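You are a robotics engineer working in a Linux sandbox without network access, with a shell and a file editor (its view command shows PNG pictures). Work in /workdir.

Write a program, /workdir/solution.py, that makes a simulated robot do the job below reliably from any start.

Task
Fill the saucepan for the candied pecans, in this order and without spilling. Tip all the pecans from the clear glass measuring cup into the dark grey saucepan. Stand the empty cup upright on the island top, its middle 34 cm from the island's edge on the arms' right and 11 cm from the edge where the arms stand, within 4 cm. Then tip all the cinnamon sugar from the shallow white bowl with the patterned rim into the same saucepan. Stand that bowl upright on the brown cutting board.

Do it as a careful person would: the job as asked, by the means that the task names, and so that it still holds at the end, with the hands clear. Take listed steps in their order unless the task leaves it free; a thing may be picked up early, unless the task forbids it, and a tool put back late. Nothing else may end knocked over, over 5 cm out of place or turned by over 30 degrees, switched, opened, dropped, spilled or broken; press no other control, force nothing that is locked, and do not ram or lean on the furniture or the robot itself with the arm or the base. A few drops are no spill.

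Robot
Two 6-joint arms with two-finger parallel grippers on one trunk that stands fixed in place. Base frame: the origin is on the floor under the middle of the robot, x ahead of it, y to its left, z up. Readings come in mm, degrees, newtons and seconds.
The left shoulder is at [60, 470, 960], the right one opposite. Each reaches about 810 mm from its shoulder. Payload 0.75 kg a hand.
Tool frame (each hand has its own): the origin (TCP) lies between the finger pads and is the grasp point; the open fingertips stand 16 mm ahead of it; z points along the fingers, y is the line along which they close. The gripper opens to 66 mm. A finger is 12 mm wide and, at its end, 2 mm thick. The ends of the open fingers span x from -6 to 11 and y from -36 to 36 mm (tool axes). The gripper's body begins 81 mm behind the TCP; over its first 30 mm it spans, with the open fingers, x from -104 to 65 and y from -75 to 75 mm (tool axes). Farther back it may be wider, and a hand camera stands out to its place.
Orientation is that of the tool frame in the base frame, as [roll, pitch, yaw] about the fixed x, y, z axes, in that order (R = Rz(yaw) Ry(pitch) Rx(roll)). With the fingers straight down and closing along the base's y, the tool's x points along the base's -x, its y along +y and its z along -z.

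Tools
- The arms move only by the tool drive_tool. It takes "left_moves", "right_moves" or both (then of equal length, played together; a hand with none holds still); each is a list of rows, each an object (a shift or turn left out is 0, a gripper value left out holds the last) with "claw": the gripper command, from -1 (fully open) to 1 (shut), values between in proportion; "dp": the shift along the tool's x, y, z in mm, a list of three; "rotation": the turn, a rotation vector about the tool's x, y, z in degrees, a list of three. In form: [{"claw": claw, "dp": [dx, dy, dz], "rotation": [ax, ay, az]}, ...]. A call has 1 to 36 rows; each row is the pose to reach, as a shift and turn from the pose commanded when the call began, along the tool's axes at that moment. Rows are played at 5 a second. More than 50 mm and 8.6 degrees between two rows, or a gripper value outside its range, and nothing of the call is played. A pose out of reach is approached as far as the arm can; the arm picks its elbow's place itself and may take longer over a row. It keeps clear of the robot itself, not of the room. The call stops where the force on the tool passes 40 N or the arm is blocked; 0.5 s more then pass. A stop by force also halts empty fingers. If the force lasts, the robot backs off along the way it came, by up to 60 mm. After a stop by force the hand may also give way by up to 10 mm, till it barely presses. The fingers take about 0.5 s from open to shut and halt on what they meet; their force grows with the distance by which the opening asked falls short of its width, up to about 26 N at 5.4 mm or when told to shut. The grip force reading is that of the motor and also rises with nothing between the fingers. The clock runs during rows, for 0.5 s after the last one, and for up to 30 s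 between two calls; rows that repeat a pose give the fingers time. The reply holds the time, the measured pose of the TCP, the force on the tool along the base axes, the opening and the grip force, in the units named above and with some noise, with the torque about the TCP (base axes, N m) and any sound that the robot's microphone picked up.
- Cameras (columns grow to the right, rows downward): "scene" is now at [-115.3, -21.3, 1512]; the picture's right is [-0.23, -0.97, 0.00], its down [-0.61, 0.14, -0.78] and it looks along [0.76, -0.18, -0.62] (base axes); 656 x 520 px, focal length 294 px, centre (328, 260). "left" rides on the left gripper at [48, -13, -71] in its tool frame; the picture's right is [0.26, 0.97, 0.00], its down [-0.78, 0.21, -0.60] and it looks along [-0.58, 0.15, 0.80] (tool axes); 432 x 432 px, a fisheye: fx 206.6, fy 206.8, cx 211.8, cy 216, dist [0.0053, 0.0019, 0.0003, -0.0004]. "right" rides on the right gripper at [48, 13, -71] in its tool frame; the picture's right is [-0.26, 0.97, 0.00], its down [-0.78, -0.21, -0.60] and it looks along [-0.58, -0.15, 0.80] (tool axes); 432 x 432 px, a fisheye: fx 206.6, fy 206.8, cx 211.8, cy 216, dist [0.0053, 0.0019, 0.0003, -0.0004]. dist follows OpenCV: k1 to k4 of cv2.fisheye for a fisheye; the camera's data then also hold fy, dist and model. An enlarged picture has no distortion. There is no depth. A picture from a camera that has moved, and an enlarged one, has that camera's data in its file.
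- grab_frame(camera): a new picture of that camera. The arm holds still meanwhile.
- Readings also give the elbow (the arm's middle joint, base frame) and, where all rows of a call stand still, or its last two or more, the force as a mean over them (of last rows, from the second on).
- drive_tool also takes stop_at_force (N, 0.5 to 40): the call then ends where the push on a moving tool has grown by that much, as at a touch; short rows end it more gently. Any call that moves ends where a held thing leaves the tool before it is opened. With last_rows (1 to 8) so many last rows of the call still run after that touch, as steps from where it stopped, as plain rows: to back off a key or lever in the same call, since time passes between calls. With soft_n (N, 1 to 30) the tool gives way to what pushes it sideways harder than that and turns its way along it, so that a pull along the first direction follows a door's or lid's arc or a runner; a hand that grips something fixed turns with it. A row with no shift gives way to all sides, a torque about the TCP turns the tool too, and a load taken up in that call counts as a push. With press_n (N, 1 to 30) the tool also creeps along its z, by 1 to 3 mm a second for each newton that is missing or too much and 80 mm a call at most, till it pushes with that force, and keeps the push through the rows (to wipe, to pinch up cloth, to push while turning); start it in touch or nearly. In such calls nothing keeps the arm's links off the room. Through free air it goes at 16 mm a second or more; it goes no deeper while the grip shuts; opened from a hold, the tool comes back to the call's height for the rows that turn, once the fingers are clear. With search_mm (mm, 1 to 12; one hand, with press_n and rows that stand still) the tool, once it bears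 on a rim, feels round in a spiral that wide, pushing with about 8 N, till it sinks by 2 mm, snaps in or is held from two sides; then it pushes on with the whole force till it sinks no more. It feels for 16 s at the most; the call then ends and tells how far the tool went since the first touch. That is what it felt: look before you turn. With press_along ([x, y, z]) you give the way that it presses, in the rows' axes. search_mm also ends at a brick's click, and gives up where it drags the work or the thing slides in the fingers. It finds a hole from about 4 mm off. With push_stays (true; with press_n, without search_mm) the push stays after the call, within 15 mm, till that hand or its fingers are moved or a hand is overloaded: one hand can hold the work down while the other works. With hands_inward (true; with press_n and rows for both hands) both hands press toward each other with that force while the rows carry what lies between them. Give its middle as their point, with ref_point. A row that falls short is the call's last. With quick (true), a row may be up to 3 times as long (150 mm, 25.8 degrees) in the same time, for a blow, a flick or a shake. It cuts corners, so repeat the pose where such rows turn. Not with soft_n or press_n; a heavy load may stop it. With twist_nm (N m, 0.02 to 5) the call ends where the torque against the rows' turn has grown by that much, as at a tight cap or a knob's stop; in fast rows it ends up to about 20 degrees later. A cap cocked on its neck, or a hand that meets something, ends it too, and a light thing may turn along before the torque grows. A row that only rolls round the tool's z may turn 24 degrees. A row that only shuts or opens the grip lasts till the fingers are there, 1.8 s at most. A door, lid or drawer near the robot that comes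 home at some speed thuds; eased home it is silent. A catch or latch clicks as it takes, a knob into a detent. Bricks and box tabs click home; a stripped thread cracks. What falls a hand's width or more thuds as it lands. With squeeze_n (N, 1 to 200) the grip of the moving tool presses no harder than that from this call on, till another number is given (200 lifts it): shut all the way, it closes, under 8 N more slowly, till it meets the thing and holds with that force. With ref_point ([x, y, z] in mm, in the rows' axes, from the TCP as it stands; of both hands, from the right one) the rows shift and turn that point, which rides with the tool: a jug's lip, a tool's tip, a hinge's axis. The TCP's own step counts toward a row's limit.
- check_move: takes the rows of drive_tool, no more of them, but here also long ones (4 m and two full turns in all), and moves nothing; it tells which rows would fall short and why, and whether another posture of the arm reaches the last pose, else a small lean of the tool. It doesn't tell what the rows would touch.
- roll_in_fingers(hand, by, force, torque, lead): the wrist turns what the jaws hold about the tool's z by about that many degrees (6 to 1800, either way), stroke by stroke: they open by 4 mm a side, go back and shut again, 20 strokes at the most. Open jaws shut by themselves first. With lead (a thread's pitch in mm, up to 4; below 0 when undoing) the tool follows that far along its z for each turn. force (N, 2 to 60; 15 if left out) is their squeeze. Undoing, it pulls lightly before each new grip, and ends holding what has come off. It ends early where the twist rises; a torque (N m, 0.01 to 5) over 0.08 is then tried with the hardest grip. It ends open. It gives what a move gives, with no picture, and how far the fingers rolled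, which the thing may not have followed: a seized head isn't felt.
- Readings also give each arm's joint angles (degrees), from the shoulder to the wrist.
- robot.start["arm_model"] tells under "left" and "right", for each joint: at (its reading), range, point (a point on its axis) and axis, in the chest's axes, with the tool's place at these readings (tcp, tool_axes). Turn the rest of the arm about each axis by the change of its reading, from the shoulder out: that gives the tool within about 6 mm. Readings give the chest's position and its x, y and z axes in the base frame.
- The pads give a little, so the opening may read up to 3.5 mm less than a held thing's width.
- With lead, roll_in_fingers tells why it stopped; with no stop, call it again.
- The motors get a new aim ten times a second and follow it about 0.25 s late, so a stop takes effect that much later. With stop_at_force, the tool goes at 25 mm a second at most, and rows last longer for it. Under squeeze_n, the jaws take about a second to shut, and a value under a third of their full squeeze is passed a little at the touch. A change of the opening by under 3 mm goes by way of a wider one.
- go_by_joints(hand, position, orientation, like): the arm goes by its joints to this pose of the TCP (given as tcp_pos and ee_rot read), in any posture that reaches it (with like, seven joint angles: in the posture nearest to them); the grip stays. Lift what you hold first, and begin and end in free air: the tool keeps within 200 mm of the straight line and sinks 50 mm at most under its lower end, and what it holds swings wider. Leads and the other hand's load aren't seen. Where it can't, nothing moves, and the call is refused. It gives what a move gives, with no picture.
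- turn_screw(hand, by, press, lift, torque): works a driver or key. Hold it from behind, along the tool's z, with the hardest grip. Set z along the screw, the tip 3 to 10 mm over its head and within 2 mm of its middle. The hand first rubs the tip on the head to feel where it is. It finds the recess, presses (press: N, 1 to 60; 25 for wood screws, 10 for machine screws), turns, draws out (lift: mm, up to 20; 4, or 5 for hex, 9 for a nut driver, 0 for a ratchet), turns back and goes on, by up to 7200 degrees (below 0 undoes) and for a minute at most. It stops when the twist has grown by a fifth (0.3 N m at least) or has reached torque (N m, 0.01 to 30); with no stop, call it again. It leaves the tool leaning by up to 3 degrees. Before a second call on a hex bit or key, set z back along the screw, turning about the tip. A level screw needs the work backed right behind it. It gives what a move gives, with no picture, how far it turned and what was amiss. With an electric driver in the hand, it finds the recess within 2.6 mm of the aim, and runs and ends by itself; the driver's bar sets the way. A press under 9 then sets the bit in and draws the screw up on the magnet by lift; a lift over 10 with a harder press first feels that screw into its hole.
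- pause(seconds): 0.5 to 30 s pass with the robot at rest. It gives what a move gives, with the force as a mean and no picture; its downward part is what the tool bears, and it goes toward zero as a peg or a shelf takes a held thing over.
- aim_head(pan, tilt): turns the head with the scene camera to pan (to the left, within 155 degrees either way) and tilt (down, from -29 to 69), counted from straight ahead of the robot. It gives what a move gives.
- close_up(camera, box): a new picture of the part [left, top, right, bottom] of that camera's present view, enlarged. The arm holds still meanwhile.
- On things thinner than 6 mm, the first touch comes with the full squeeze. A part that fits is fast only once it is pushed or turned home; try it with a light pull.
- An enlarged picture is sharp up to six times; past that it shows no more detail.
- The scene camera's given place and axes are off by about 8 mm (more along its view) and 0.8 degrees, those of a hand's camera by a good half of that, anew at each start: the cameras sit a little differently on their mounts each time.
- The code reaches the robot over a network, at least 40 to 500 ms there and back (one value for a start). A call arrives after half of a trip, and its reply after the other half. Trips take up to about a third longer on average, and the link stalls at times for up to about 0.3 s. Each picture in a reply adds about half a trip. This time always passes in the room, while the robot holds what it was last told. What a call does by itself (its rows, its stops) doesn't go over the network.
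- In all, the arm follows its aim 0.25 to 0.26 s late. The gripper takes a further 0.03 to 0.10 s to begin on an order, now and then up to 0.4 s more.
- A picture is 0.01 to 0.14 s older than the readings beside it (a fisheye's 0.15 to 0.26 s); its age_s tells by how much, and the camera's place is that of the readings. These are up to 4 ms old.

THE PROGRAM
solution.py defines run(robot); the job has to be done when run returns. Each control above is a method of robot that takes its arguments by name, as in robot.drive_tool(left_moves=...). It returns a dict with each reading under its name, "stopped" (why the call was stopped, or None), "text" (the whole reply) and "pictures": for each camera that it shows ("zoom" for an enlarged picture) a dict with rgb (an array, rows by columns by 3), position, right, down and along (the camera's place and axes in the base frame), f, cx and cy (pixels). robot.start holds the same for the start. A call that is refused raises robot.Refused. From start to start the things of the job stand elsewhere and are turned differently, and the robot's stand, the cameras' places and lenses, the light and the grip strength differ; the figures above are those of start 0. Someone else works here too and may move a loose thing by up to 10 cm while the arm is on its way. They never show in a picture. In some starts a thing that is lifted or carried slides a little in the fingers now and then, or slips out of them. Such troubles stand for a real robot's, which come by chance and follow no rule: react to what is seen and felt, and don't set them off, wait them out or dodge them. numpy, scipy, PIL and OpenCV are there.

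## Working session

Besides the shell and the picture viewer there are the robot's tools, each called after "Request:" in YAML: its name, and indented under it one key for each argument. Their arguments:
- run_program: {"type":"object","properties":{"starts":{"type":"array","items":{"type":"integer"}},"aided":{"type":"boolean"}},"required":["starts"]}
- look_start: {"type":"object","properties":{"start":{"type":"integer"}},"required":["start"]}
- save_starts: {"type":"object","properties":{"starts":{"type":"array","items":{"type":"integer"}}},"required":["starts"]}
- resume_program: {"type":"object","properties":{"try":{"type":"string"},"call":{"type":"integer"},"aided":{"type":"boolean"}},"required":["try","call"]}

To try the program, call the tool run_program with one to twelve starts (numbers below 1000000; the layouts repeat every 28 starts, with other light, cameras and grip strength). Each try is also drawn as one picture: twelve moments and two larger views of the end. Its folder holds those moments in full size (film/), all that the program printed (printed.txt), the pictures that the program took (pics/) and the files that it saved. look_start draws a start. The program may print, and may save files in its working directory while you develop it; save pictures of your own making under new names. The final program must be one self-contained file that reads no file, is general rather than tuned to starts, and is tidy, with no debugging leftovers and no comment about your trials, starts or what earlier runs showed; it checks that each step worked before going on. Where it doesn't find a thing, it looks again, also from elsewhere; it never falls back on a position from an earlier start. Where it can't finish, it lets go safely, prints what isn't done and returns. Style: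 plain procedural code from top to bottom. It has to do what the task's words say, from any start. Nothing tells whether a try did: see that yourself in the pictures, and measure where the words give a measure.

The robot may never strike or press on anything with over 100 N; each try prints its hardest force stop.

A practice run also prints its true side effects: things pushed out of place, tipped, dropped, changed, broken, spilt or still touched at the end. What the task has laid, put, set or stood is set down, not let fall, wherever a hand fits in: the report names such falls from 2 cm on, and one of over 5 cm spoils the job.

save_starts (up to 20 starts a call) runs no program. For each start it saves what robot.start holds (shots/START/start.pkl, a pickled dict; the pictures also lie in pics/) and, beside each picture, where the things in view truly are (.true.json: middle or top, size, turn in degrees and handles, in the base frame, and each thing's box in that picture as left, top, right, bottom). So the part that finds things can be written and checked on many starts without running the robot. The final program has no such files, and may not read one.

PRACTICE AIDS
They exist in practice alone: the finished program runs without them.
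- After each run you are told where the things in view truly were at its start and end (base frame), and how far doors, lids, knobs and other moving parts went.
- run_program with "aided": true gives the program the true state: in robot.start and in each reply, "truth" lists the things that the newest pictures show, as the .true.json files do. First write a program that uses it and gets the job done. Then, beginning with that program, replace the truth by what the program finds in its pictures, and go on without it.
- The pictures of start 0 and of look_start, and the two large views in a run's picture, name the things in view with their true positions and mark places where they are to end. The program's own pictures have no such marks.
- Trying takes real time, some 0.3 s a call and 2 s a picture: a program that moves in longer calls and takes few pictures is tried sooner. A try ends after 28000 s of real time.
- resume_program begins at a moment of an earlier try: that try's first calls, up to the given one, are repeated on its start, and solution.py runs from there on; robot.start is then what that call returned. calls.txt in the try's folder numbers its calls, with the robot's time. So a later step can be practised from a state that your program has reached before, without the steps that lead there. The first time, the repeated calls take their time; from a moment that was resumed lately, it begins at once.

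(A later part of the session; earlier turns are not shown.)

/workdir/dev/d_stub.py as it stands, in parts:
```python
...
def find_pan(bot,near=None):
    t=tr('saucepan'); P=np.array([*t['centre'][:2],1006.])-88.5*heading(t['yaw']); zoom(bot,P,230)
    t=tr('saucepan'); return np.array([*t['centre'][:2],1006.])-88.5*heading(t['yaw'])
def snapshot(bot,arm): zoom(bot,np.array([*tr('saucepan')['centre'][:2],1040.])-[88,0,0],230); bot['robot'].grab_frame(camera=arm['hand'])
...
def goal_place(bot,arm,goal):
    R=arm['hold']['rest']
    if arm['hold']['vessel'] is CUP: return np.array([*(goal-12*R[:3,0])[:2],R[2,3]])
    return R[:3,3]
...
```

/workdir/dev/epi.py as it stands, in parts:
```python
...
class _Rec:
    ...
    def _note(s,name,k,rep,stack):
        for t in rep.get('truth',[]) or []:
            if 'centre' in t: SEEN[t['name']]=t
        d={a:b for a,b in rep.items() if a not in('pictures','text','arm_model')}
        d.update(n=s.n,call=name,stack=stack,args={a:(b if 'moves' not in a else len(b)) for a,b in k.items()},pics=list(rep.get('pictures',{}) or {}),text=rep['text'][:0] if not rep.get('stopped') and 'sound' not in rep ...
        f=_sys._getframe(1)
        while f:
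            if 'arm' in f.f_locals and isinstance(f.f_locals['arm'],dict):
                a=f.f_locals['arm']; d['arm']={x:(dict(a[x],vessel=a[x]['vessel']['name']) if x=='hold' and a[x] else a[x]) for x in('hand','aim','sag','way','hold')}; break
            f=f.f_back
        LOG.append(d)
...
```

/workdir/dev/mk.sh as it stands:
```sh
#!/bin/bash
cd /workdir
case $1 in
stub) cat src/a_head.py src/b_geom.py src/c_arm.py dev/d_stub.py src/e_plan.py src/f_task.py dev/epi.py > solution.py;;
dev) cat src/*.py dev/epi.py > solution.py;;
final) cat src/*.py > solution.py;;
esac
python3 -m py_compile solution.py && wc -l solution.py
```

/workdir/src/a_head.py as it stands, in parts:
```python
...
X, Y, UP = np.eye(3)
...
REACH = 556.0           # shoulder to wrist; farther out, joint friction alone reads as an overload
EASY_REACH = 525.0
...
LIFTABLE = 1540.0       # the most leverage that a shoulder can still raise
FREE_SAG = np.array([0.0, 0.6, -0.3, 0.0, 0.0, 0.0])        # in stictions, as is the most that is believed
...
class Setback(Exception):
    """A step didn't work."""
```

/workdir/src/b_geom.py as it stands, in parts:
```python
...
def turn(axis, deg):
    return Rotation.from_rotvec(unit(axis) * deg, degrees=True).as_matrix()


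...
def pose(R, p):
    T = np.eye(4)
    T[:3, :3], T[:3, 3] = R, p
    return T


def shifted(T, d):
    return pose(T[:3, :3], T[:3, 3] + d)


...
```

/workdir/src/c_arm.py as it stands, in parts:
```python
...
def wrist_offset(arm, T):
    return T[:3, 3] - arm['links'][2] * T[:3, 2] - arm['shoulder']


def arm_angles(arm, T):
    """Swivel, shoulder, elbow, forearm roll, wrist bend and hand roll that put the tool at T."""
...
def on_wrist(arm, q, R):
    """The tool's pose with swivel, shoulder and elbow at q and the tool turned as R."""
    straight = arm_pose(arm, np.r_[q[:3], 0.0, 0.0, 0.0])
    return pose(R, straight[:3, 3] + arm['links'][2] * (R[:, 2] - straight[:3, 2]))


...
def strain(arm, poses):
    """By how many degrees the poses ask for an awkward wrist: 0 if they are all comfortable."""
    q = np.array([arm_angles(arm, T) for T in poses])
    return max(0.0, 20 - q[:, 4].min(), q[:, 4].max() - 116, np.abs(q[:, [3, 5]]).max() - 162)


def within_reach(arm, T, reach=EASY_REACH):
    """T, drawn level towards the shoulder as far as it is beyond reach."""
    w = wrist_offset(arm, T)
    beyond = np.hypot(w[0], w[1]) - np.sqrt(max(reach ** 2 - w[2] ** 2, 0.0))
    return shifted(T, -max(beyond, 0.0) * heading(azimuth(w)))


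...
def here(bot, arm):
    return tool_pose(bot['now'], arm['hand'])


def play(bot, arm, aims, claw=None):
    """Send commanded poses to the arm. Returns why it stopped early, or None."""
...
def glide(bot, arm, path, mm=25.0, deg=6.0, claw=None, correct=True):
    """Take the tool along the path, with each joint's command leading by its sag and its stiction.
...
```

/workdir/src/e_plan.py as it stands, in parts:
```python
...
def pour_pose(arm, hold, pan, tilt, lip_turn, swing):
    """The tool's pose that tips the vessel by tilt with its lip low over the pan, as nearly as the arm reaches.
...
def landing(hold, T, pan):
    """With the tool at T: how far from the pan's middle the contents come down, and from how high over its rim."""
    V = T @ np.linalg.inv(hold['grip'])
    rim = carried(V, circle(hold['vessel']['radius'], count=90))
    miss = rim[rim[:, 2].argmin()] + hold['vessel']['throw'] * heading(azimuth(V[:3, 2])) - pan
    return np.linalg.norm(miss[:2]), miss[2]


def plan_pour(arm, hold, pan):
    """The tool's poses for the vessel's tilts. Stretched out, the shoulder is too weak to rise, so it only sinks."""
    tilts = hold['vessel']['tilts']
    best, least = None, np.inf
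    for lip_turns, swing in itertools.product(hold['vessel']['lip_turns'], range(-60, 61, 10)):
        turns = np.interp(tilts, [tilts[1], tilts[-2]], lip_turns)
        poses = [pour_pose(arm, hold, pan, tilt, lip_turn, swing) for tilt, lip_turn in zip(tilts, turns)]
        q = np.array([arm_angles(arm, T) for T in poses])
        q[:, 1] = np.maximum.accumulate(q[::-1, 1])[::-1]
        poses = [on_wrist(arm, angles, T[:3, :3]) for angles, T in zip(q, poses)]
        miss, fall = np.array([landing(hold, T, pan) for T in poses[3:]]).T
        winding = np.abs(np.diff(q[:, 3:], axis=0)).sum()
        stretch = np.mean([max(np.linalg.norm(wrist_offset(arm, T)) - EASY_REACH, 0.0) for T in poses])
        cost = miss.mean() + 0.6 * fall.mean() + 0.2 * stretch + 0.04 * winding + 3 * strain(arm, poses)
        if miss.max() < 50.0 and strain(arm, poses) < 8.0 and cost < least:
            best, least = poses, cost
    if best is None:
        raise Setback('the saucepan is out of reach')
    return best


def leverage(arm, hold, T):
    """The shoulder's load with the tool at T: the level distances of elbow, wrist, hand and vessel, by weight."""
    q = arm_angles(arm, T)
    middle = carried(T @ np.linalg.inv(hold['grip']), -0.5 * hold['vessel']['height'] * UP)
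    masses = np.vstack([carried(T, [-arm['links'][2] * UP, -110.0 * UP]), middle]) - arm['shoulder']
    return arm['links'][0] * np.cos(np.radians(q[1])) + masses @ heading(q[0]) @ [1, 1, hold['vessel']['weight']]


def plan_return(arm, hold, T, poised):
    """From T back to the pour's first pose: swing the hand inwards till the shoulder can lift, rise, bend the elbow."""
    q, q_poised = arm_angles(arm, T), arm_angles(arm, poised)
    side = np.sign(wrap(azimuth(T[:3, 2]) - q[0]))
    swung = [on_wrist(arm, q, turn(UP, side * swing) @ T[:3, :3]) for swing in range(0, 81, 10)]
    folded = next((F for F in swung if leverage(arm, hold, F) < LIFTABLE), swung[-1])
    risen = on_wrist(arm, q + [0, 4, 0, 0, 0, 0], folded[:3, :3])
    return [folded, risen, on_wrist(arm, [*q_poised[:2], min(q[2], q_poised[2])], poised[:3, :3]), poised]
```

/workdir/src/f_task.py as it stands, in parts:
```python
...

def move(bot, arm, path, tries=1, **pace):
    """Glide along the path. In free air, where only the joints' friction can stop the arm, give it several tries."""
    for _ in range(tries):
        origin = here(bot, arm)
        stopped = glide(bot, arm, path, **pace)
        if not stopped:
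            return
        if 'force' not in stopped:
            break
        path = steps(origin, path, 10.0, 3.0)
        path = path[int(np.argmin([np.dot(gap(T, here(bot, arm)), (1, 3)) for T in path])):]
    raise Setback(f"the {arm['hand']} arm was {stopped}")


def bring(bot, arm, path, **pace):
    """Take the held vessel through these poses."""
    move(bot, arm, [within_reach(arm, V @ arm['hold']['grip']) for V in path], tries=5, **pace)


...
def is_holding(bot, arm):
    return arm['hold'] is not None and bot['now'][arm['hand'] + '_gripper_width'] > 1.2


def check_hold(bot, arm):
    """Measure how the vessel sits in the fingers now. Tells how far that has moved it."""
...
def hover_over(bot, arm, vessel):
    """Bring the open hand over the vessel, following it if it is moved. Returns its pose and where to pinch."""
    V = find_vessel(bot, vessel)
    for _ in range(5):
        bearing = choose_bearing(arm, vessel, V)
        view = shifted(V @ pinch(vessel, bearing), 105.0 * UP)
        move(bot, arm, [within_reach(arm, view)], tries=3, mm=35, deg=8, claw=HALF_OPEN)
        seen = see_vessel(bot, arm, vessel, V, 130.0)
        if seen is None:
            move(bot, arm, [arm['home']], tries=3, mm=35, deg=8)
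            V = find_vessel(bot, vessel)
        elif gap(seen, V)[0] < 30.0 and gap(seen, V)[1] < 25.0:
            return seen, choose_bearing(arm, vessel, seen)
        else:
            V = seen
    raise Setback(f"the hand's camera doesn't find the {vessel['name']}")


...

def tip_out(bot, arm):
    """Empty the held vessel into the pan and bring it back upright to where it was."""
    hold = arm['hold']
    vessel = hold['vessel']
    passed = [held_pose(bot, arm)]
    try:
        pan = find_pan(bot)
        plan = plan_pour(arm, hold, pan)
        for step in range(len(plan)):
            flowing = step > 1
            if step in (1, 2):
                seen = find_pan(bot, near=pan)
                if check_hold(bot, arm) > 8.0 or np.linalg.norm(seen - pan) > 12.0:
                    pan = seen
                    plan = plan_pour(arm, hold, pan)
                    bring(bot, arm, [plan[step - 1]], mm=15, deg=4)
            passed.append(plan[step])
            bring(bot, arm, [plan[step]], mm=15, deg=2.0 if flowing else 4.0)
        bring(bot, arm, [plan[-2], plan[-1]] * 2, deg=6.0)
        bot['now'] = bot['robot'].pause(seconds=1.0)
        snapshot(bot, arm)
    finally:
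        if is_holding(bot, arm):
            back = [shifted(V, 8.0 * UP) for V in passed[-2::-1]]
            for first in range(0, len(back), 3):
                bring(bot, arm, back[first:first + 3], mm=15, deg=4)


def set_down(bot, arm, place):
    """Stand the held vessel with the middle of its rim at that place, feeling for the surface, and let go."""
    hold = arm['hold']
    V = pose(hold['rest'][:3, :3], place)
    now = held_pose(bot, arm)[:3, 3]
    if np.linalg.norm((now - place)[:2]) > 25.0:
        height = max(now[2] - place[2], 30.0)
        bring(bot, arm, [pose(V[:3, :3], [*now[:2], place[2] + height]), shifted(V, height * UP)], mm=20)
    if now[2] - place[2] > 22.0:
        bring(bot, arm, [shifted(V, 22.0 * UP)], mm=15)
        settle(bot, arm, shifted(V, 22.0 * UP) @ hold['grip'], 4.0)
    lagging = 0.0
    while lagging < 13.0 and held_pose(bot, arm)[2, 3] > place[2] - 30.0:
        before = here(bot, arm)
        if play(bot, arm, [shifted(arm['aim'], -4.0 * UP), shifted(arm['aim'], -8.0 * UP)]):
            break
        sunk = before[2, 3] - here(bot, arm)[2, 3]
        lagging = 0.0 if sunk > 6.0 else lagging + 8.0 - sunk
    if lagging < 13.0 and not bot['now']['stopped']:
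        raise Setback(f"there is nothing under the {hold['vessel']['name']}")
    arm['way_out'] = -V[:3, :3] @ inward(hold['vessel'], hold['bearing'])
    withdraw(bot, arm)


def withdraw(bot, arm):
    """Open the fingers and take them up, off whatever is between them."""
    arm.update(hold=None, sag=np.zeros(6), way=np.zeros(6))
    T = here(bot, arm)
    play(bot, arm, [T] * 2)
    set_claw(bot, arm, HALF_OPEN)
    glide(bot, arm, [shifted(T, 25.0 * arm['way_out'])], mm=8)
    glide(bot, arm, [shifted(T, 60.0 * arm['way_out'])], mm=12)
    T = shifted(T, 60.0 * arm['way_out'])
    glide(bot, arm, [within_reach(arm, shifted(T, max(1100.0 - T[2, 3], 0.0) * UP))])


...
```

```bash
cd /workdir; python3 - <<'E'
s=open('src/e_plan.py').read()
a=s.index('def plan_pour'); b=s.index('def leverage'); c=s.index('def plan_return')
lev=s[b:c]
pp='''def plan_pour(arm, hold, pan):
    """The tool's poses for the vessel's tilts. Where the shoulder is too weak to rise, it only sinks."""
    tilts = hold['vessel']['tilts']
    best, least = None, np.inf
    for lip_turns, swing in itertools.product(hold['vessel']['lip_turns'], range(-60, 61, 10)):
        turns = np.interp(tilts, [tilts[1], tilts[-2]], lip_turns)
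        poses = [pour_pose(arm, hold, pan, tilt, lip_turn, swing) for tilt, lip_turn in zip(tilts, turns)]
        q = np.array([arm_angles(arm, T) for T in poses])
        if leverage(arm, hold, poses[-2]) > LIFTABLE:
            q[:, 1] = np.maximum.accumulate(q[::-1, 1])[::-1]
            poses = [on_wrist(arm, angles, T[:3, :3]) for angles, T in zip(q, poses)]
        miss, fall = np.array([landing(hold, T, pan) for T in poses[3:]]).T
        winding = np.abs(np.diff(q[:, 3:], axis=0)).sum()
        stretch = np.mean([max(np.linalg.norm(wrist_offset(arm, T)) - EASY_REACH, 0.0) for T in poses])
        cost = miss.mean() + 0.6 * fall.mean() + 0.2 * stretch + 0.04 * winding + 3 * strain(arm, poses)
        if miss.max() < 50.0 and strain(arm, poses) < 8.0 and cost < least:
            best, least = poses, cost
    if best is None:
        raise Setback('the saucepan is out of reach')
    return best


'''
s=s[:a]+lev+pp+s[c:]
open('src/e_plan.py','w').write(s)
E
python3 dev/tplan.py | tail -14; python3 dev/lg.py 014_start2 | cut -c1-200
```

```text
[460, 47] d [517 528 530 525 508 483 451] miss [2 2 2 2 1 1 1] h [58 40 26 26 26 26 26] lev [1133 1178 1216 1229 1216 1192 1171] dir -146 0.19
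    q1 [65. 62. 60. 61. 62. 64. 64.] roll [ 33. 101.] bend 67.0 93.0 tw [-145.  -71.] fwd low 22 back: fold 0 low [24, 38, 24, 24] lev [1171, 1147, 1133, 1133] strain [0, 0, 0, 0] V [ 453   43 1100]
[460, -53] d [525 556 556 556 542 510 470] miss [29 14 16 13  1  1  1] h [58 40 26 26 26 26 26] lev [1209 1337 1365 1400 1402 1350 1299] dir -172 0.15
    q1 [63. 54. 53. 52. 54. 58. 60.] roll [ 29. 117.] bend 38.0 79.0 tw [-120.  -80.] fwd low 23 back: fold 0 low [24, 39, 24, 24] lev [1299, 1276, 1249, 1209] strain [0, 0, 0, 0] V [ 452  -53 1100]
[510, 97] d [519 530 532 527 510 485 453] miss [2 2 2 2 1 1 1] h [58 40 26 26 26 26 26] lev [1140 1185 1224 1236 1224 1200 1178] dir -139 0.17
    q1 [64. 61. 60. 60. 62. 64. 63.] roll [ 33. 101.] bend 67.0 93.0 tw [-145.  -71.] fwd low 22 back: fold 0 low [24, 38, 24, 24] lev [1178, 1154, 1140, 1140] strain [0, 0, 0, 0] V [ 503   92 1100]
[460, 97] d [513 519 520 516 502 481 454] miss [2 2 2 2 1 1 1] h [58 40 26 26 26 26 26] lev [1092 1117 1145 1160 1159 1150 1145] dir -133 0.17
    q1 [66. 64. 63. 63. 64. 64. 63.] roll [32. 96.] bend 80.0 101.0 tw [-157.  -68.] fwd low 23 back: fold 0 low [24, 38, 24, 24] lev [1145, 1121, 1092, 1092] strain [0, 0, 0, 0] V [ 454   91 1100]
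[510, -3] d [525 556 556 556 537 505 465] miss [23  9 11  7  1  1  1] h [58 40 26 26 26 26 26] lev [1209 1337 1365 1400 1384 1332 1282] dir -166 0.16
    q1 [63. 54. 53. 52. 55. 59. 61.] roll [ 29. 118.] bend 38.0 79.0 tw [-120.  -81.] fwd low 23 back: fold 0 low [23, 39, 24, 24] lev [1282, 1258, 1233, 1209] strain [0, 0, 0, 0] V [ 502   -4 1100]
[530, 117] d [502 517 521 515 494 464 427] miss [2 2 2 2 1 1 1] h [58 40 26 26 26 26 26] lev [1097 1159 1205 1216 1194 1157 1123] dir -147 0.17
    q1 [68. 64. 63. 63. 66. 68. 68.] roll [ 32. 109.] bend 53.0 84.0 tw [-135.  -77.] fwd low 22 back: fold 0 low [24, 37, 24, 24] lev [1123, 1099, 1097, 1097] strain [0, 0, 0, 0] V [ 523  113 1100]
[400, -100] d [525 556 556 556 547 514 475] miss [34 19 22 18  1  1  1] h [58 40 26 26 26 26 26] lev [1209 1337 1366 1400 1420 1366 1316] dir -179 0.15
    q1 [63. 54. 53. 52. 53. 57. 59.] roll [ 29. 117.] bend 38.0 79.0 tw [-120.  -80.] fwd low 23 back: fold 0 low [24, 39, 24, 24] lev [1316, 1292, 1265, 1209] strain [0, 0, 0, 0] V [ 392  -99 1100]
0 t0  p[ 301 -470 1158] F[0 0 0] w66.0 V[ 484 -179  961] y-75 t0 z[ 915 1008] PAN[548  47 988] y0  
1 t1 aim_head p[ 301 -470 1158] F[ 0 -2 -2] w66.0 V[ 484 -179  961] y-75 t0 z[ 915 1008]  
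2    pic ['scene'] aim_head
3    pic ['zoom'] pick_up>hover_over>find_vessel>zoom
4 t5 pick_up>hover_over p[ 441 -180 1084] sag[0. 0. 0. 0.] F[-13  -8  -7] w32.9 V[ 484 -179  961] y-75 t0 z[ 915 1008]  
5    pic ['right'] pick_up>hover_over>see_vessel
6    pic ['zoom'] pick_up>align_cameras>zoom
7 t7 pick_up p[ 435 -175 1043] sag[-0.2  0.3 -0.6  0.8] F[17  8  4] w32.9 V[ 484 -179  961] y-75 t0 z[ 915 1008]  
8    pic ['right'] pick_up>see_vessel
9 t8 pick_up>settle p[ 435 -177 1037] sag[-0.1  0.7 -0.2  0.2] F[17  8  4] w32.9 V[ 484 -179  961] y-75 t0 z[ 915 1008]  
10 t10 pick_up p[ 440 -178 1002] sag[-0.1  0.7 -0.3  0.5] F[3 2 8] w32.9 V[ 484 -179  961] y-75 t0 z[ 915 1008]  
11 t11 pick_up p[ 442 -179  987] sag[-0.2  0.8 -0.1  0.6] F[2 1 8] w32.9 V[ 484 -179  961] y-75 t0 z[ 915 1008]  
12 t13 pick_up>set_claw p[ 443 -180  986] sag[-0.   0.7 -0.2  0.4] F[6 2 9] w7.4 V[ 483 -176  962] y-71 t2 z[ 913 1011]  
13    pic ['right'] pick_up>check_hold>measure_grip
14 t14 lift p[ 441 -181 1005] sag[-0.   0.7 -0.2  0.4] F[  1   0 -16] w7.4 V[ 479 -177  978] y-72 t2 z[ 929 1027]  
15    pic ['right'] lift>check_hold>measure_grip
16 t16 lift p[ 441 -177 1049] sag[-0.2  1.5 -0.9  1.1] F[  0   1 -15] w7.4 V[ 480 -172 1023] y-71 t2 z[ 974 1072]  
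17    pic ['right'] lift>check_hold>measure_grip
18 t18 lift p[ 442 -179 1078] sag[-0.4  1.5 -0.6  1.3] F[  0   3 -16] w7.4 V[ 480 -174 1052] y-70 t2 z[1003 1102]  
19    pic ['right'] lift>check_hold>measure_grip
20 t20 lift p[ 442 -179 1109] sag[-0.2  1.8 -0.3  1.1] F[  1   0 -15] w7.4 V[ 480 -174 1084] y-71 t2 z[1035 1133]  
21    pic ['right'] lift>check_hold>measure_grip
22    pic ['zoom'] tip_out>find_pan>zoom
23 t24 tip_out p[ 307  -40 1103] sag[-0.1  1.7 -0.4  0.9] F[-18 -19 -17] w7.4 V[ 318    0 1078] y-4 t1 z[1030 1126]  
24    pic ['zoom'] tip_out>find_pan>zoom
25    pic ['right'] tip_out>check_hold>measure_grip
26 t27 tip_out p[ 303    7 1120] sag[-0.2  1.5 -0.4  0.9] F[4 4 3] w7.4 V[ 318   43 1092] y-28 t22 z[1019 1166]  
27 t30 tip_out p[ 339   60 1133] sag[-0.2  1.9 -0.1  1.4] F[2 2 3] w7.4 V[ 357   95 1108] y-48 t42 z[1017 1198]  
28 t31 tip_out p[ 364   80 1134] sag[-0.1  1.8 -0.8  1.3] F[-20 -20 -13] w7.4 V[ 383  116 1110] y-56 t52 z[1016 1205]  
29    pic ['zoom'] tip_out>find_pan>zoom
30    pic ['right'] tip_out>check_hold>measure_grip
31 t34 tip_out p[ 383   88 1135] sag[-0.   2.  -0.4  1.9] F[3 3 2] w7.4 V[ 402  125 1113] y-65 t63 z[1017 1209]  
32 t36 tip_out p[ 395   84 1128] sag[-0.1  2.2 -0.2  1.5] F[22 22 -4] w7.4 V[ 411  121 1104] y-95 t73 z[1005 1204]  
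33 t38 tip_out p[ 410   77 1132] sag[-0.1  2.6 -0.2  1.7] F[21 21 -5] w7.1 V[ 424  114 1108] y-128 t83 z[1010 1206]  
34 t40 tip_out p[ 426   68 1136] sag[-0.1  2.5 -0.4  1.2] F[22 20 -7] w6.9 V[ 440  105 1112] y-149 t89 z[1016 1207]  
35 t42 tip_out p[ 441   59 1138] sag[-0.   2.4 -0.5  1. ] F[21 19 -9] w6.7 V[ 452   97 1115] y-165 t97 z[1014 1216]  
36 t44 tip_out p[ 452   43 1151] sag[-0.1  2.3 -0.5  1.3] F[3 4 3] w6.7 V[ 461   84 1132] y-178 t108 z[1027 1238]  
37 t46 tip_out p[ 461   28 1170] sag[-0.1  1.9 -0.2  1. ] F[ 4  6 -2] w6.7 V[ 469   71 1158] y173 t118 z[1051 1264]  
38 t48 tip_out p[ 458   27 1170] sag[-0.1  2.1  0.   1.2] F[20 18 -7] w5.3 V[ 472   69 1159] y161 t118 z[1052 1265]  
39 t50 tip_out p[ 459   26 1170] sag[-0.2  1.8 -0.9  0.8] F[18 17 -7] w5.3 V[ 472   69 1159] y161 t119 z[1053 1266]  
40    pic ['zoom'] tip_out>snapshot>zoom
41    pic ['right'] tip_out>snapshot
42 t53 tip_out p[ 426   70 1144] sag[-0.2  1.8 -0.9  0.8] F[-18 -16  -7] w5.3 V[ 445  108 1124] y-154 t89 z[1032 1216]  
43 t56 tip_out p[ 359   78 1140] sag[-0.1  2.1  0.1  1.7] F[  1   0 -13] w5.3 V[ 380  117 1124] y-37 t54 z[1025 1222]  
44 t60 tip_out p[ 293  -24 1126] sag[-0.1  2.3 -0.2  1.6] F[20 22  6] w5.3 V[ 300   19 1104] y-3 t16 z[1033 1176]  
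45 t64 tip_out p[ 439 -179 1118] sag[-0.1  2.4  0.6  1.2] F[15  9  2] w5.3 V[ 478 -166 1097] y-59 t9 z[1038 1155]  
46    pic ['right'] check_hold>measure_grip
47 t66 set_down p[ 365 -170 1120] sag[-0.3  1.8 -0.   1.2] F[15  9  6] w5.3 V[ 404 -156 1098] y-59 t9 z[1040 1157]  
48 t69 set_down p[ 367 -170 1011] sag[-0.4  1.5 -0.2  1.2] F[2 1 4] w5.3 V[ 407 -156  990] y-60 t9 z[ 930 1049]  
49 t70 set_down p[ 366 -171 1003] sag[-0.2  1.2 -0.2  0.4] F[1 0 4] w5.3 V[ 407 -157  981] y-60 t9 z[ 922 1040]  
50 t71 set_down p[ 366 -170  995] sag[-0.2  1.2 -0.2  0.4] F[2 1 5] w5.3 V[ 407 -157  973] y-60 t9 z[ 914 1033]  
51 t72 set_down p[ 366 -170  990] sag[-0.2  1.2 -0.2  0.4] F[ 2  3 10] w5.3 V[ 407 -156  968] y-60 t10 z[ 909 1028]  
52 t73 set_down p[ 367 -168  989] sag[-0.2  1.2 -0.2  0.4] F[ 0  1 13] w5.3 V[ 408 -155  968] y-59 t11 z[ 909 1028]  
53 t74 set_down p[ 368 -167  988] sag[-0.2  1.2 -0.2  0.4] F[-1  0 21] w5.1 V[ 409 -153  969] y-59 t12 z[ 909 1028]  
54 t75 set_down>withdraw p[ 368 -167  988] sag[0. 0. 0. 0.] F[-1  0  1] w5.1 V[ 409 -153  969] y-59 t12 z[ 909 1028]  
55 t78 set_down>withdraw>set_claw p[ 368 -167  988] sag[0. 0. 0. 0.] F[ 2  0 -1] w33.1 V[ 405 -148  964] y-47 t5 z[ 912 1016]  
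56 t79 set_down>withdraw p[ 366 -168 1006] sag[0. 0. 0. 0.] F[ 0 -2 -9] w33.1 V[ 406 -149  961] y-48 t0 z[ 915 1008]  
57 t80 set_down>withdraw p[ 360 -165 1048] sag[-0.1  0.7 -0.   1.1] F[  1  -1 -10] w33.1 V[ 406 -149  961] y-48 t0 z[ 915 1008]  
58 t82 set_down>withdraw p[ 359 -165 1098] sag[-0.2  0.8  0.3  1.2] F[  2   0 -10] w33.1 V[ 406 -149  961] y-48 t0 z[ 915 1008]  
59 t85  p[ 298 -468 1160] sag[-0.2  0.9  0.2  1. ] F[-10   0 -13] w33.1 V[ 406 -149  961] y-48 t0 z[ 915 1008]  
60    pic ['scene'] check_placed
61    pic ['zoom'] check_placed>zoom
62    pic ['zoom'] pick_up>hover_over>find_vessel>zoom
63 t89 pick_up>hover_over p[ 526  276 1052] sag[0. 0. 0. 0.] F[-14   7  -4] w32.9 V[584 250 946] y175 t0 z[921 970]  
64    pic ['left'] pick_up>hover_over>see_vessel
65    pic ['zoom'] pick_up>align_cameras>zoom
66 t91 pick_up p[ 497  290 1000] sag[ 0.2  0.5 -0.3 -0.4] F[15 -6  1] w32.9 V[584 250 946] y175 t0 z[921 970]  
67    pic ['left'] pick_up>see_vessel
68 t92 pick_up>settle p[498 290 997] sag[-0.1  1.   0.4  0. ] F[1 0 7] w32.9 V[584 250 946] y175 t0 z[921 970]  
69 t94 pick_up p[518 276 966] sag[-0.2  0.5 -0.2 -0.2] F[-12   6   0] w32.9 V[584 250 946] y175 t0 z[921 970]  
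70 t95 pick_up p[527 276 953] sag[ 0.2  0.6 -0.  -0.7] F[-14   4  -1] w32.9 V[584 250 946] y175 t0 z[921 970]  
71 t97 pick_up>set_claw p[528 276 954] sag[ 0.   0.8  0.2 -0.1] F[-13   4   0] w3.2 V[583 244 949] y168 t7 z[912 985]  
72    pic ['left'] pick_up>check_hold>measure_grip
73 t99 lift p[525 277 975] sag[ 0.   0.8  0.2 -0.1] F[  2   0 -12] w3.2 V[579 246 969] y168 t7 z[ 933 1005]  
74    pic ['left'] lift>check_hold>measure_grip
75 t101 lift p[ 526  274 1012] sag[-0.   1.4 -0.2 -0.4] F[  1  -2 -11] w3.2 V[ 580  242 1008] y167 t7 z[ 971 1044]  
76    pic ['left'] lift>check_hold>measure_grip
77 t102 lift p[ 527  278 1041] sag[ 0.2  1.6  0.1 -0.2] F[  2  -1 -12] w3.2 V[ 582  247 1037] y168 t7 z[ 999 1074]  
78    pic ['left'] lift>check_hold>measure_grip
79 t104 lift p[ 525  274 1072] sag[ 0.1  1.6  0.2 -0.7] F[  3  -1 -12] w3.2 V[ 580  244 1067] y168 t7 z[1031 1104]  
80    pic ['left'] lift>check_hold>measure_grip
81    pic ['zoom'] tip_out>find_pan>zoom
82 t108 tip_out p[ 360  130 1064] sag[ 0.3  1.4  0.  -0.6] F[-7 15 -9] w3.5 V[ 422  120 1055] y-168 t3 z[1026 1085]  
83    pic ['zoom'] tip_out>find_pan>zoom
84    pic ['left'] tip_out>check_hold>measure_grip
85 t110 tip_out p[ 382  151 1079] sag[ 0.1  1.2  0.1 -0.1] F[-10  15 -11] w3.5 V[ 442  133 1063] y179 t23 z[1010 1116]  
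86 t112 tip_out p[ 400  160 1086] sag[ 0.2  1.2  0.1 -0.1] F[-10  14  -9] w3.5 V[ 457  137 1067] y171 t33 z[1002 1131]  
87    pic ['zoom'] tip_out>find_pan>zoom
88    pic ['left'] tip_out>check_hold>measure_grip
89 t115 tip_out p[ 421  160 1090] sag[ 0.2  0.8 -0.5 -0.3] F[-10  14 -10] w3.5 V[ 476  130 1068] y161 t43 z[ 993 1143]  
90 t118 tip_out p[ 439  158 1101] sag[ 0.3  1.2 -0.2 -0.4] F[-9 11 -6] w3.5 V[ 488  121 1075] y150 t52 z[ 990 1160]  
91 t120 tip_out p[ 456  152 1113] sag[ 0.2  1.5  0.4 -0.1] F[-1 -1  4] w3.5 V[ 498  111 1084] y139 t62 z[ 991 1177]  
92 t122 tip_out p[ 467  140 1117] sag[ 0.2  1.3  0.4 -0.2] F[ 5 -8  0] w3.5 V[ 503   95 1084] y130 t72 z[ 984 1183]  
93 t125 tip_out p[ 474  124 1137] sag[ 0.3  1.6 -0.6 -0.2] F[ 12 -20   3] w3.5 V[ 505   78 1103] y122 t82 z[1002 1205]  
94 t127 tip_out p[ 468  114 1144] sag[ 0.1  1.8 -0.1  0.2] F[ 11 -19   2] w3.5 V[ 497   65 1110] y117 t92 z[1009 1211]  
95 t129 tip_out p[ 459  102 1145] sag[ 0.3  1.5 -0.5 -0.2] F[ 11 -18   0] w3.5 V[ 488   53 1113] y116 t100 z[1009 1216]  
96 t131 tip_out p[ 445   98 1145] sag[ 0.4  1.8 -0.1 -0. ] F[ 11 -17  -2] w3.5 V[ 475   47 1114] y115 t110 z[1011 1218]  
97 t133 tip_out p[ 431   93 1143] sag[ 0.2  1.5 -0.3  0.1] F[3 0 4] w3.5 V[ 464   42 1115] y117 t119 z[1014 1216]  
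98 t135 tip_out p[ 430   93 1140] sag[-0.   1.3 -0.1  0.3] F[ 3 -2  4] w3.5 V[ 463   42 1112] y117 t119 z[1011 1213]  
99 t137 tip_out p[ 429   93 1139] sag[-0.1  1.1 -0.3  0.5] F[ 1 -2  3] w3.5 V[ 462   42 1110] y117 t119 z[1009 1212]  
100    pic ['zoom'] tip_out>snapshot>zoom
101    pic ['left'] tip_out>snapshot
102 t140 tip_out p[ 468  113 1150] sag[-0.1  1.1 -0.3  0.5] F[-9 16 -9] w3.5 V[ 498   66 1116] y118 t92 z[1015 1217]  
103 t144 tip_out p[ 438  157 1106] sag[ 0.1  1.3 -0.3 -0. ] F[ 13 -16   2] w3.5 V[ 486  121 1080] y150 t52 z[ 995 1165]  
104 t147 tip_out p[ 370  141 1080] sag[ 0.2  1.6 -0.1  0.4] F[ 10 -17   4] w3.5 V[ 431  128 1067] y-173 t13 z[1026 1108]  
105 t150 tip_out p[ 521  276 1083] sag[0.2 1.7 0.1 0.2] F[-14   5  -8] w3.5 V[ 578  244 1075] y168 t5 z[1041 1108]  
106    pic ['left'] check_hold>measure_grip
107 t153 set_down p[528 278 976] sag[ 0.4  0.7 -0.8 -0.5] F[ 2 -2  6] w3.5 V[584 244 967] y167 t5 z[ 933 1000]  
108 t154 set_down p[528 278 969] sag[ 0.1  0.8 -0.4 -0.3] F[2 0 5] w3.5 V[585 244 959] y167 t5 z[926 992]  
109 t155 set_down p[529 278 960] sag[ 0.1  0.8 -0.4 -0.3] F[ 1 -1  5] w3.5 V[586 244 951] y167 t5 z[918 984]  
110 t156 set_down p[531 277 957] sag[ 0.1  0.8 -0.4 -0.3] F[1 0 7] w3.5 V[587 243 948] y167 t5 z[914 982]  
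111 t158 set_down p[532 277 956] sag[ 0.1  0.8 -0.4 -0.3] F[-1  0 13] w3.5 V[588 243 948] y167 t5 z[914 983]  
112 t159 set_down p[534 276 954] sag[ 0.1  0.8 -0.4 -0.3] F[-2  0 15] w3.5 V[590 242 949] y167 t6 z[913 984]  
113 t160 set_down>withdraw p[534 276 955] sag[0. 0. 0. 0.] F[-12   4  -1] w3.5 V[591 242 948] y167 t6 z[913 983]  
114 t162 set_down>withdraw>set_claw p[534 276 955] sag[0. 0. 0. 0.] F[-6  2  0] w33.6 V[593 243 946] y167 t0 z[921 970]  
115 t163 set_down>withdraw p[520 283 966] sag[0. 0. 0. 0.] F[15 -6 -2] w33.6 V[593 243 946] y167 t0 z[921 970]  
116 t165 set_down>withdraw p[ 501  290 1004] sag[ 0.1  0.9  0.  -0.5] F[15 -8  1] w33.6 V[593 243 946] y167 t0 z[921 970]  
117 t166 set_down>withdraw p[ 504  290 1100] sag[-0.   0.7  0.  -0. ] F[ 2  0 -8] w33.6 V[593 243 946] y167 t0 z[921 970]  
118 t169  p[ 300  468 1160] sag[-0.1  0.7 -0.2 -0.3] F[12 -2  8] w33.6 V[593 243 946] y167 t0 z[921 970]  
119    pic ['scene'] check_placed
120    pic ['zoom'] check_placed>zoom
```

```bash
cd /workdir; python3 - <<'E'
s=open('src/f_task.py').read()
a=s.index('def move('); b=s.index('def bring')
s=s[:a]+s[b:]
s=s.replace("move(bot, arm, [within_reach(arm, view)], tries=3","move(bot, arm, [within_reach(arm, view, REACH)], tries=3")
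s=s.replace("[within_reach(arm, V @ arm['hold']['grip']) for V in path]","[within_reach(arm, V @ arm['hold']['grip'], REACH) for V in path]")
a=s.index('def tip_out'); b=s.index('def set_down')
s=s[:a]+'''def tip_out(bot, arm):
    """Empty the held vessel into the pan and bring it back upright to where it was."""
    hold, way_back = arm['hold'], [arm['goal']]
    pan = find_pan(bot)
    plan = plan_pour(arm, hold, pan)
    try:
        move(bot, arm, plan[:1], tries=5, mm=20, deg=4)
        check_hold(bot, arm)
        pan = find_pan(bot, pan)
        plan = plan_pour(arm, hold, pan)
        way_back.insert(0, plan[0])
        move(bot, arm, plan[:2], tries=5, mm=12, deg=3)
        check_hold(bot, arm)
        if np.linalg.norm(find_pan(bot, pan) - pan) > 20.0:
            raise Setback('the saucepan has been moved')
        move(bot, arm, plan[2:3], tries=5, mm=10, deg=3, correct=False)
        move(bot, arm, plan[3:], tries=5, mm=10, deg=1.5, correct=False)
        rocked = [plan[-1] @ pose(turn(UP, roll), np.zeros(3)) for roll in (6, -6, 6, -6, 0)]
        move(bot, arm, rocked, tries=2, deg=6.0, correct=False)
        bot['now'] = bot['robot'].pause(seconds=1.0)
        snapshot(bot, arm)
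    finally:
        if is_holding(bot, arm):
            if len(way_back) > 1:
                way_back[:1] = plan_return(arm, hold, arm['goal'], way_back[0])
            for T in way_back:
                move(bot, arm, [T], tries=5, mm=15, deg=4, correct=T is way_back[-1])


'''+s[b:]
s=s.replace("if play(bot, arm, [shifted(arm['aim'], -4.0 * UP), shifted(arm['aim'], -8.0 * UP)]):","if glide(bot, arm, [shifted(arm['goal'], -8.0 * UP)], mm=4.1, correct=False):")
s=s.replace("""    arm.update(hold=None, sag=np.zeros(6), way=np.zeros(6))
    T = here(bot, arm)
    play(bot, arm, [T] * 2)
""","""    T = here(bot, arm)
    arm.update(hold=None, sag=FREE_SAG, goal=T)
    glide(bot, arm, [T], correct=False)
""")
open('src/f_task.py','w').write(s)
s=open('dev/epi.py').read()
s=s.replace("('hand','aim','sag','way','hold')","('hand','aim','sag','goal','hold')")
open('dev/epi.py','w').write(s)
s=open('dev/d_stub.py').read()
s=s.replace("goal-12*R[:3,0]","goal-22*R[:3,0]")
open('dev/d_stub.py','w').write(s)
E
dev/mk.sh stub
```

```text
609 solution.py
```

Request:
run_program:
  starts: [10,17,20,2]
  aided: true

```text
start 10: the program ran to its end; ended at 160 s after 109 calls; force stops 0; side effects: none; picture: runs/018_start10/film.png
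truly, at the start (base frame, mm): glass measuring cup middle [534.0, -129.0, 961.0], turned -75.0 degrees; saucepan middle [598.0, 97.0, 988.0], turned 0.0 degrees; island top middle [990.0, 477.0, 898.0], turned 90.0 degrees; patterned bowl middle [542.0, 282.0, 946.0], turned -179.0 degrees
truly, at the end (base frame, mm): glass measuring cup middle [455.0, -113.0, 961.0], turned -50.0 degrees; saucepan middle [598.0, 97.0, 988.0], turned 0.0 degrees; island top middle [990.0, 477.0, 898.0], turned 90.0 degrees; patterned bowl middle [547.0, 281.0, 946.0], turned -179.0 degrees
truly, parts that move: island top drawer slides from 0 (shut) to 390 (open) mm: 0 at the start, 0 to 0 on the way, 0 at the end

start 17: the program ran to its end; ended at 144 s after 110 calls; force stops 0; side effects: none; picture: runs/018_start17/film.png
truly, at the start (base frame, mm): glass measuring cup middle [484.0, -129.0, 961.0], turned -75.0 degrees; saucepan middle [548.0, 97.0, 988.0], turned 0.0 degrees; island top middle [940.0, 477.0, 898.0], turned 90.0 degrees; patterned bowl middle [536.0, 299.0, 946.0], turned -169.0 degrees
truly, at the end (base frame, mm): glass measuring cup middle [410.0, -121.0, 961.0], turned -71.0 degrees; saucepan middle [548.0, 97.0, 988.0], turned 0.0 degrees; island top middle [940.0, 477.0, 898.0], turned 90.0 degrees; patterned bowl middle [545.0, 289.0, 946.0], turned 176.0 degrees; cutting board top [572.0, 156.0, 921.0], turned 90.0 degrees
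truly, parts that move: island top drawer slides from 0 (shut) to 390 (open) mm: 0 at the start, 0 to 0 on the way, 0 at the end

start 20: the program ran to its end; ended at 182 s after 109 calls; force stops 0; side effects: none; picture: runs/018_start20/film.png
truly, at the start (base frame, mm): glass measuring cup middle [534.0, -229.0, 961.0], turned -75.0 degrees; saucepan middle [598.0, -3.0, 988.0], turned 0.0 degrees; island top middle [990.0, 377.0, 898.0], turned 90.0 degrees; patterned bowl middle [546.0, 199.0, 946.0], turned -170.0 degrees
truly, at the end (base frame, mm): glass measuring cup middle [465.0, -219.0, 961.0], turned -70.0 degrees; saucepan middle [598.0, -3.0, 988.0], turned 0.0 degrees; island top middle [990.0, 377.0, 898.0], turned 90.0 degrees; patterned bowl middle [549.0, 199.0, 946.0], turned -170.0 degrees
truly, parts that move: island top drawer slides from 0 (shut) to 390 (open) mm: 0 at the start, 0 to 0 on the way, 0 at the end

start 2: the program ran to its end; ended at 160 s after 108 calls; force stops 0; side effects: none; picture: runs/018_start2/film.png
truly, at the start (base frame, mm): glass measuring cup middle [484.0, -179.0, 961.0], turned -75.0 degrees; saucepan middle [548.0, 47.0, 988.0], turned 0.0 degrees; island top middle [940.0, 427.0, 898.0], turned 90.0 degrees; patterned bowl middle [584.0, 250.0, 946.0], turned 175.0 degrees
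truly, at the end (base frame, mm): glass measuring cup middle [409.0, -162.0, 961.0], turned -56.0 degrees; saucepan middle [548.0, 47.0, 988.0], turned 0.0 degrees; island top middle [940.0, 427.0, 898.0], turned 90.0 degrees; patterned bowl middle [585.0, 240.0, 946.0], turned 163.0 degrees; cutting board top [572.0, 106.0, 921.0], turned 90.0 degrees
truly, parts that move: island top drawer slides from 0 (shut) to 390 (open) mm: 0 at the start, 0 to 0 on the way, 0 at the end
```

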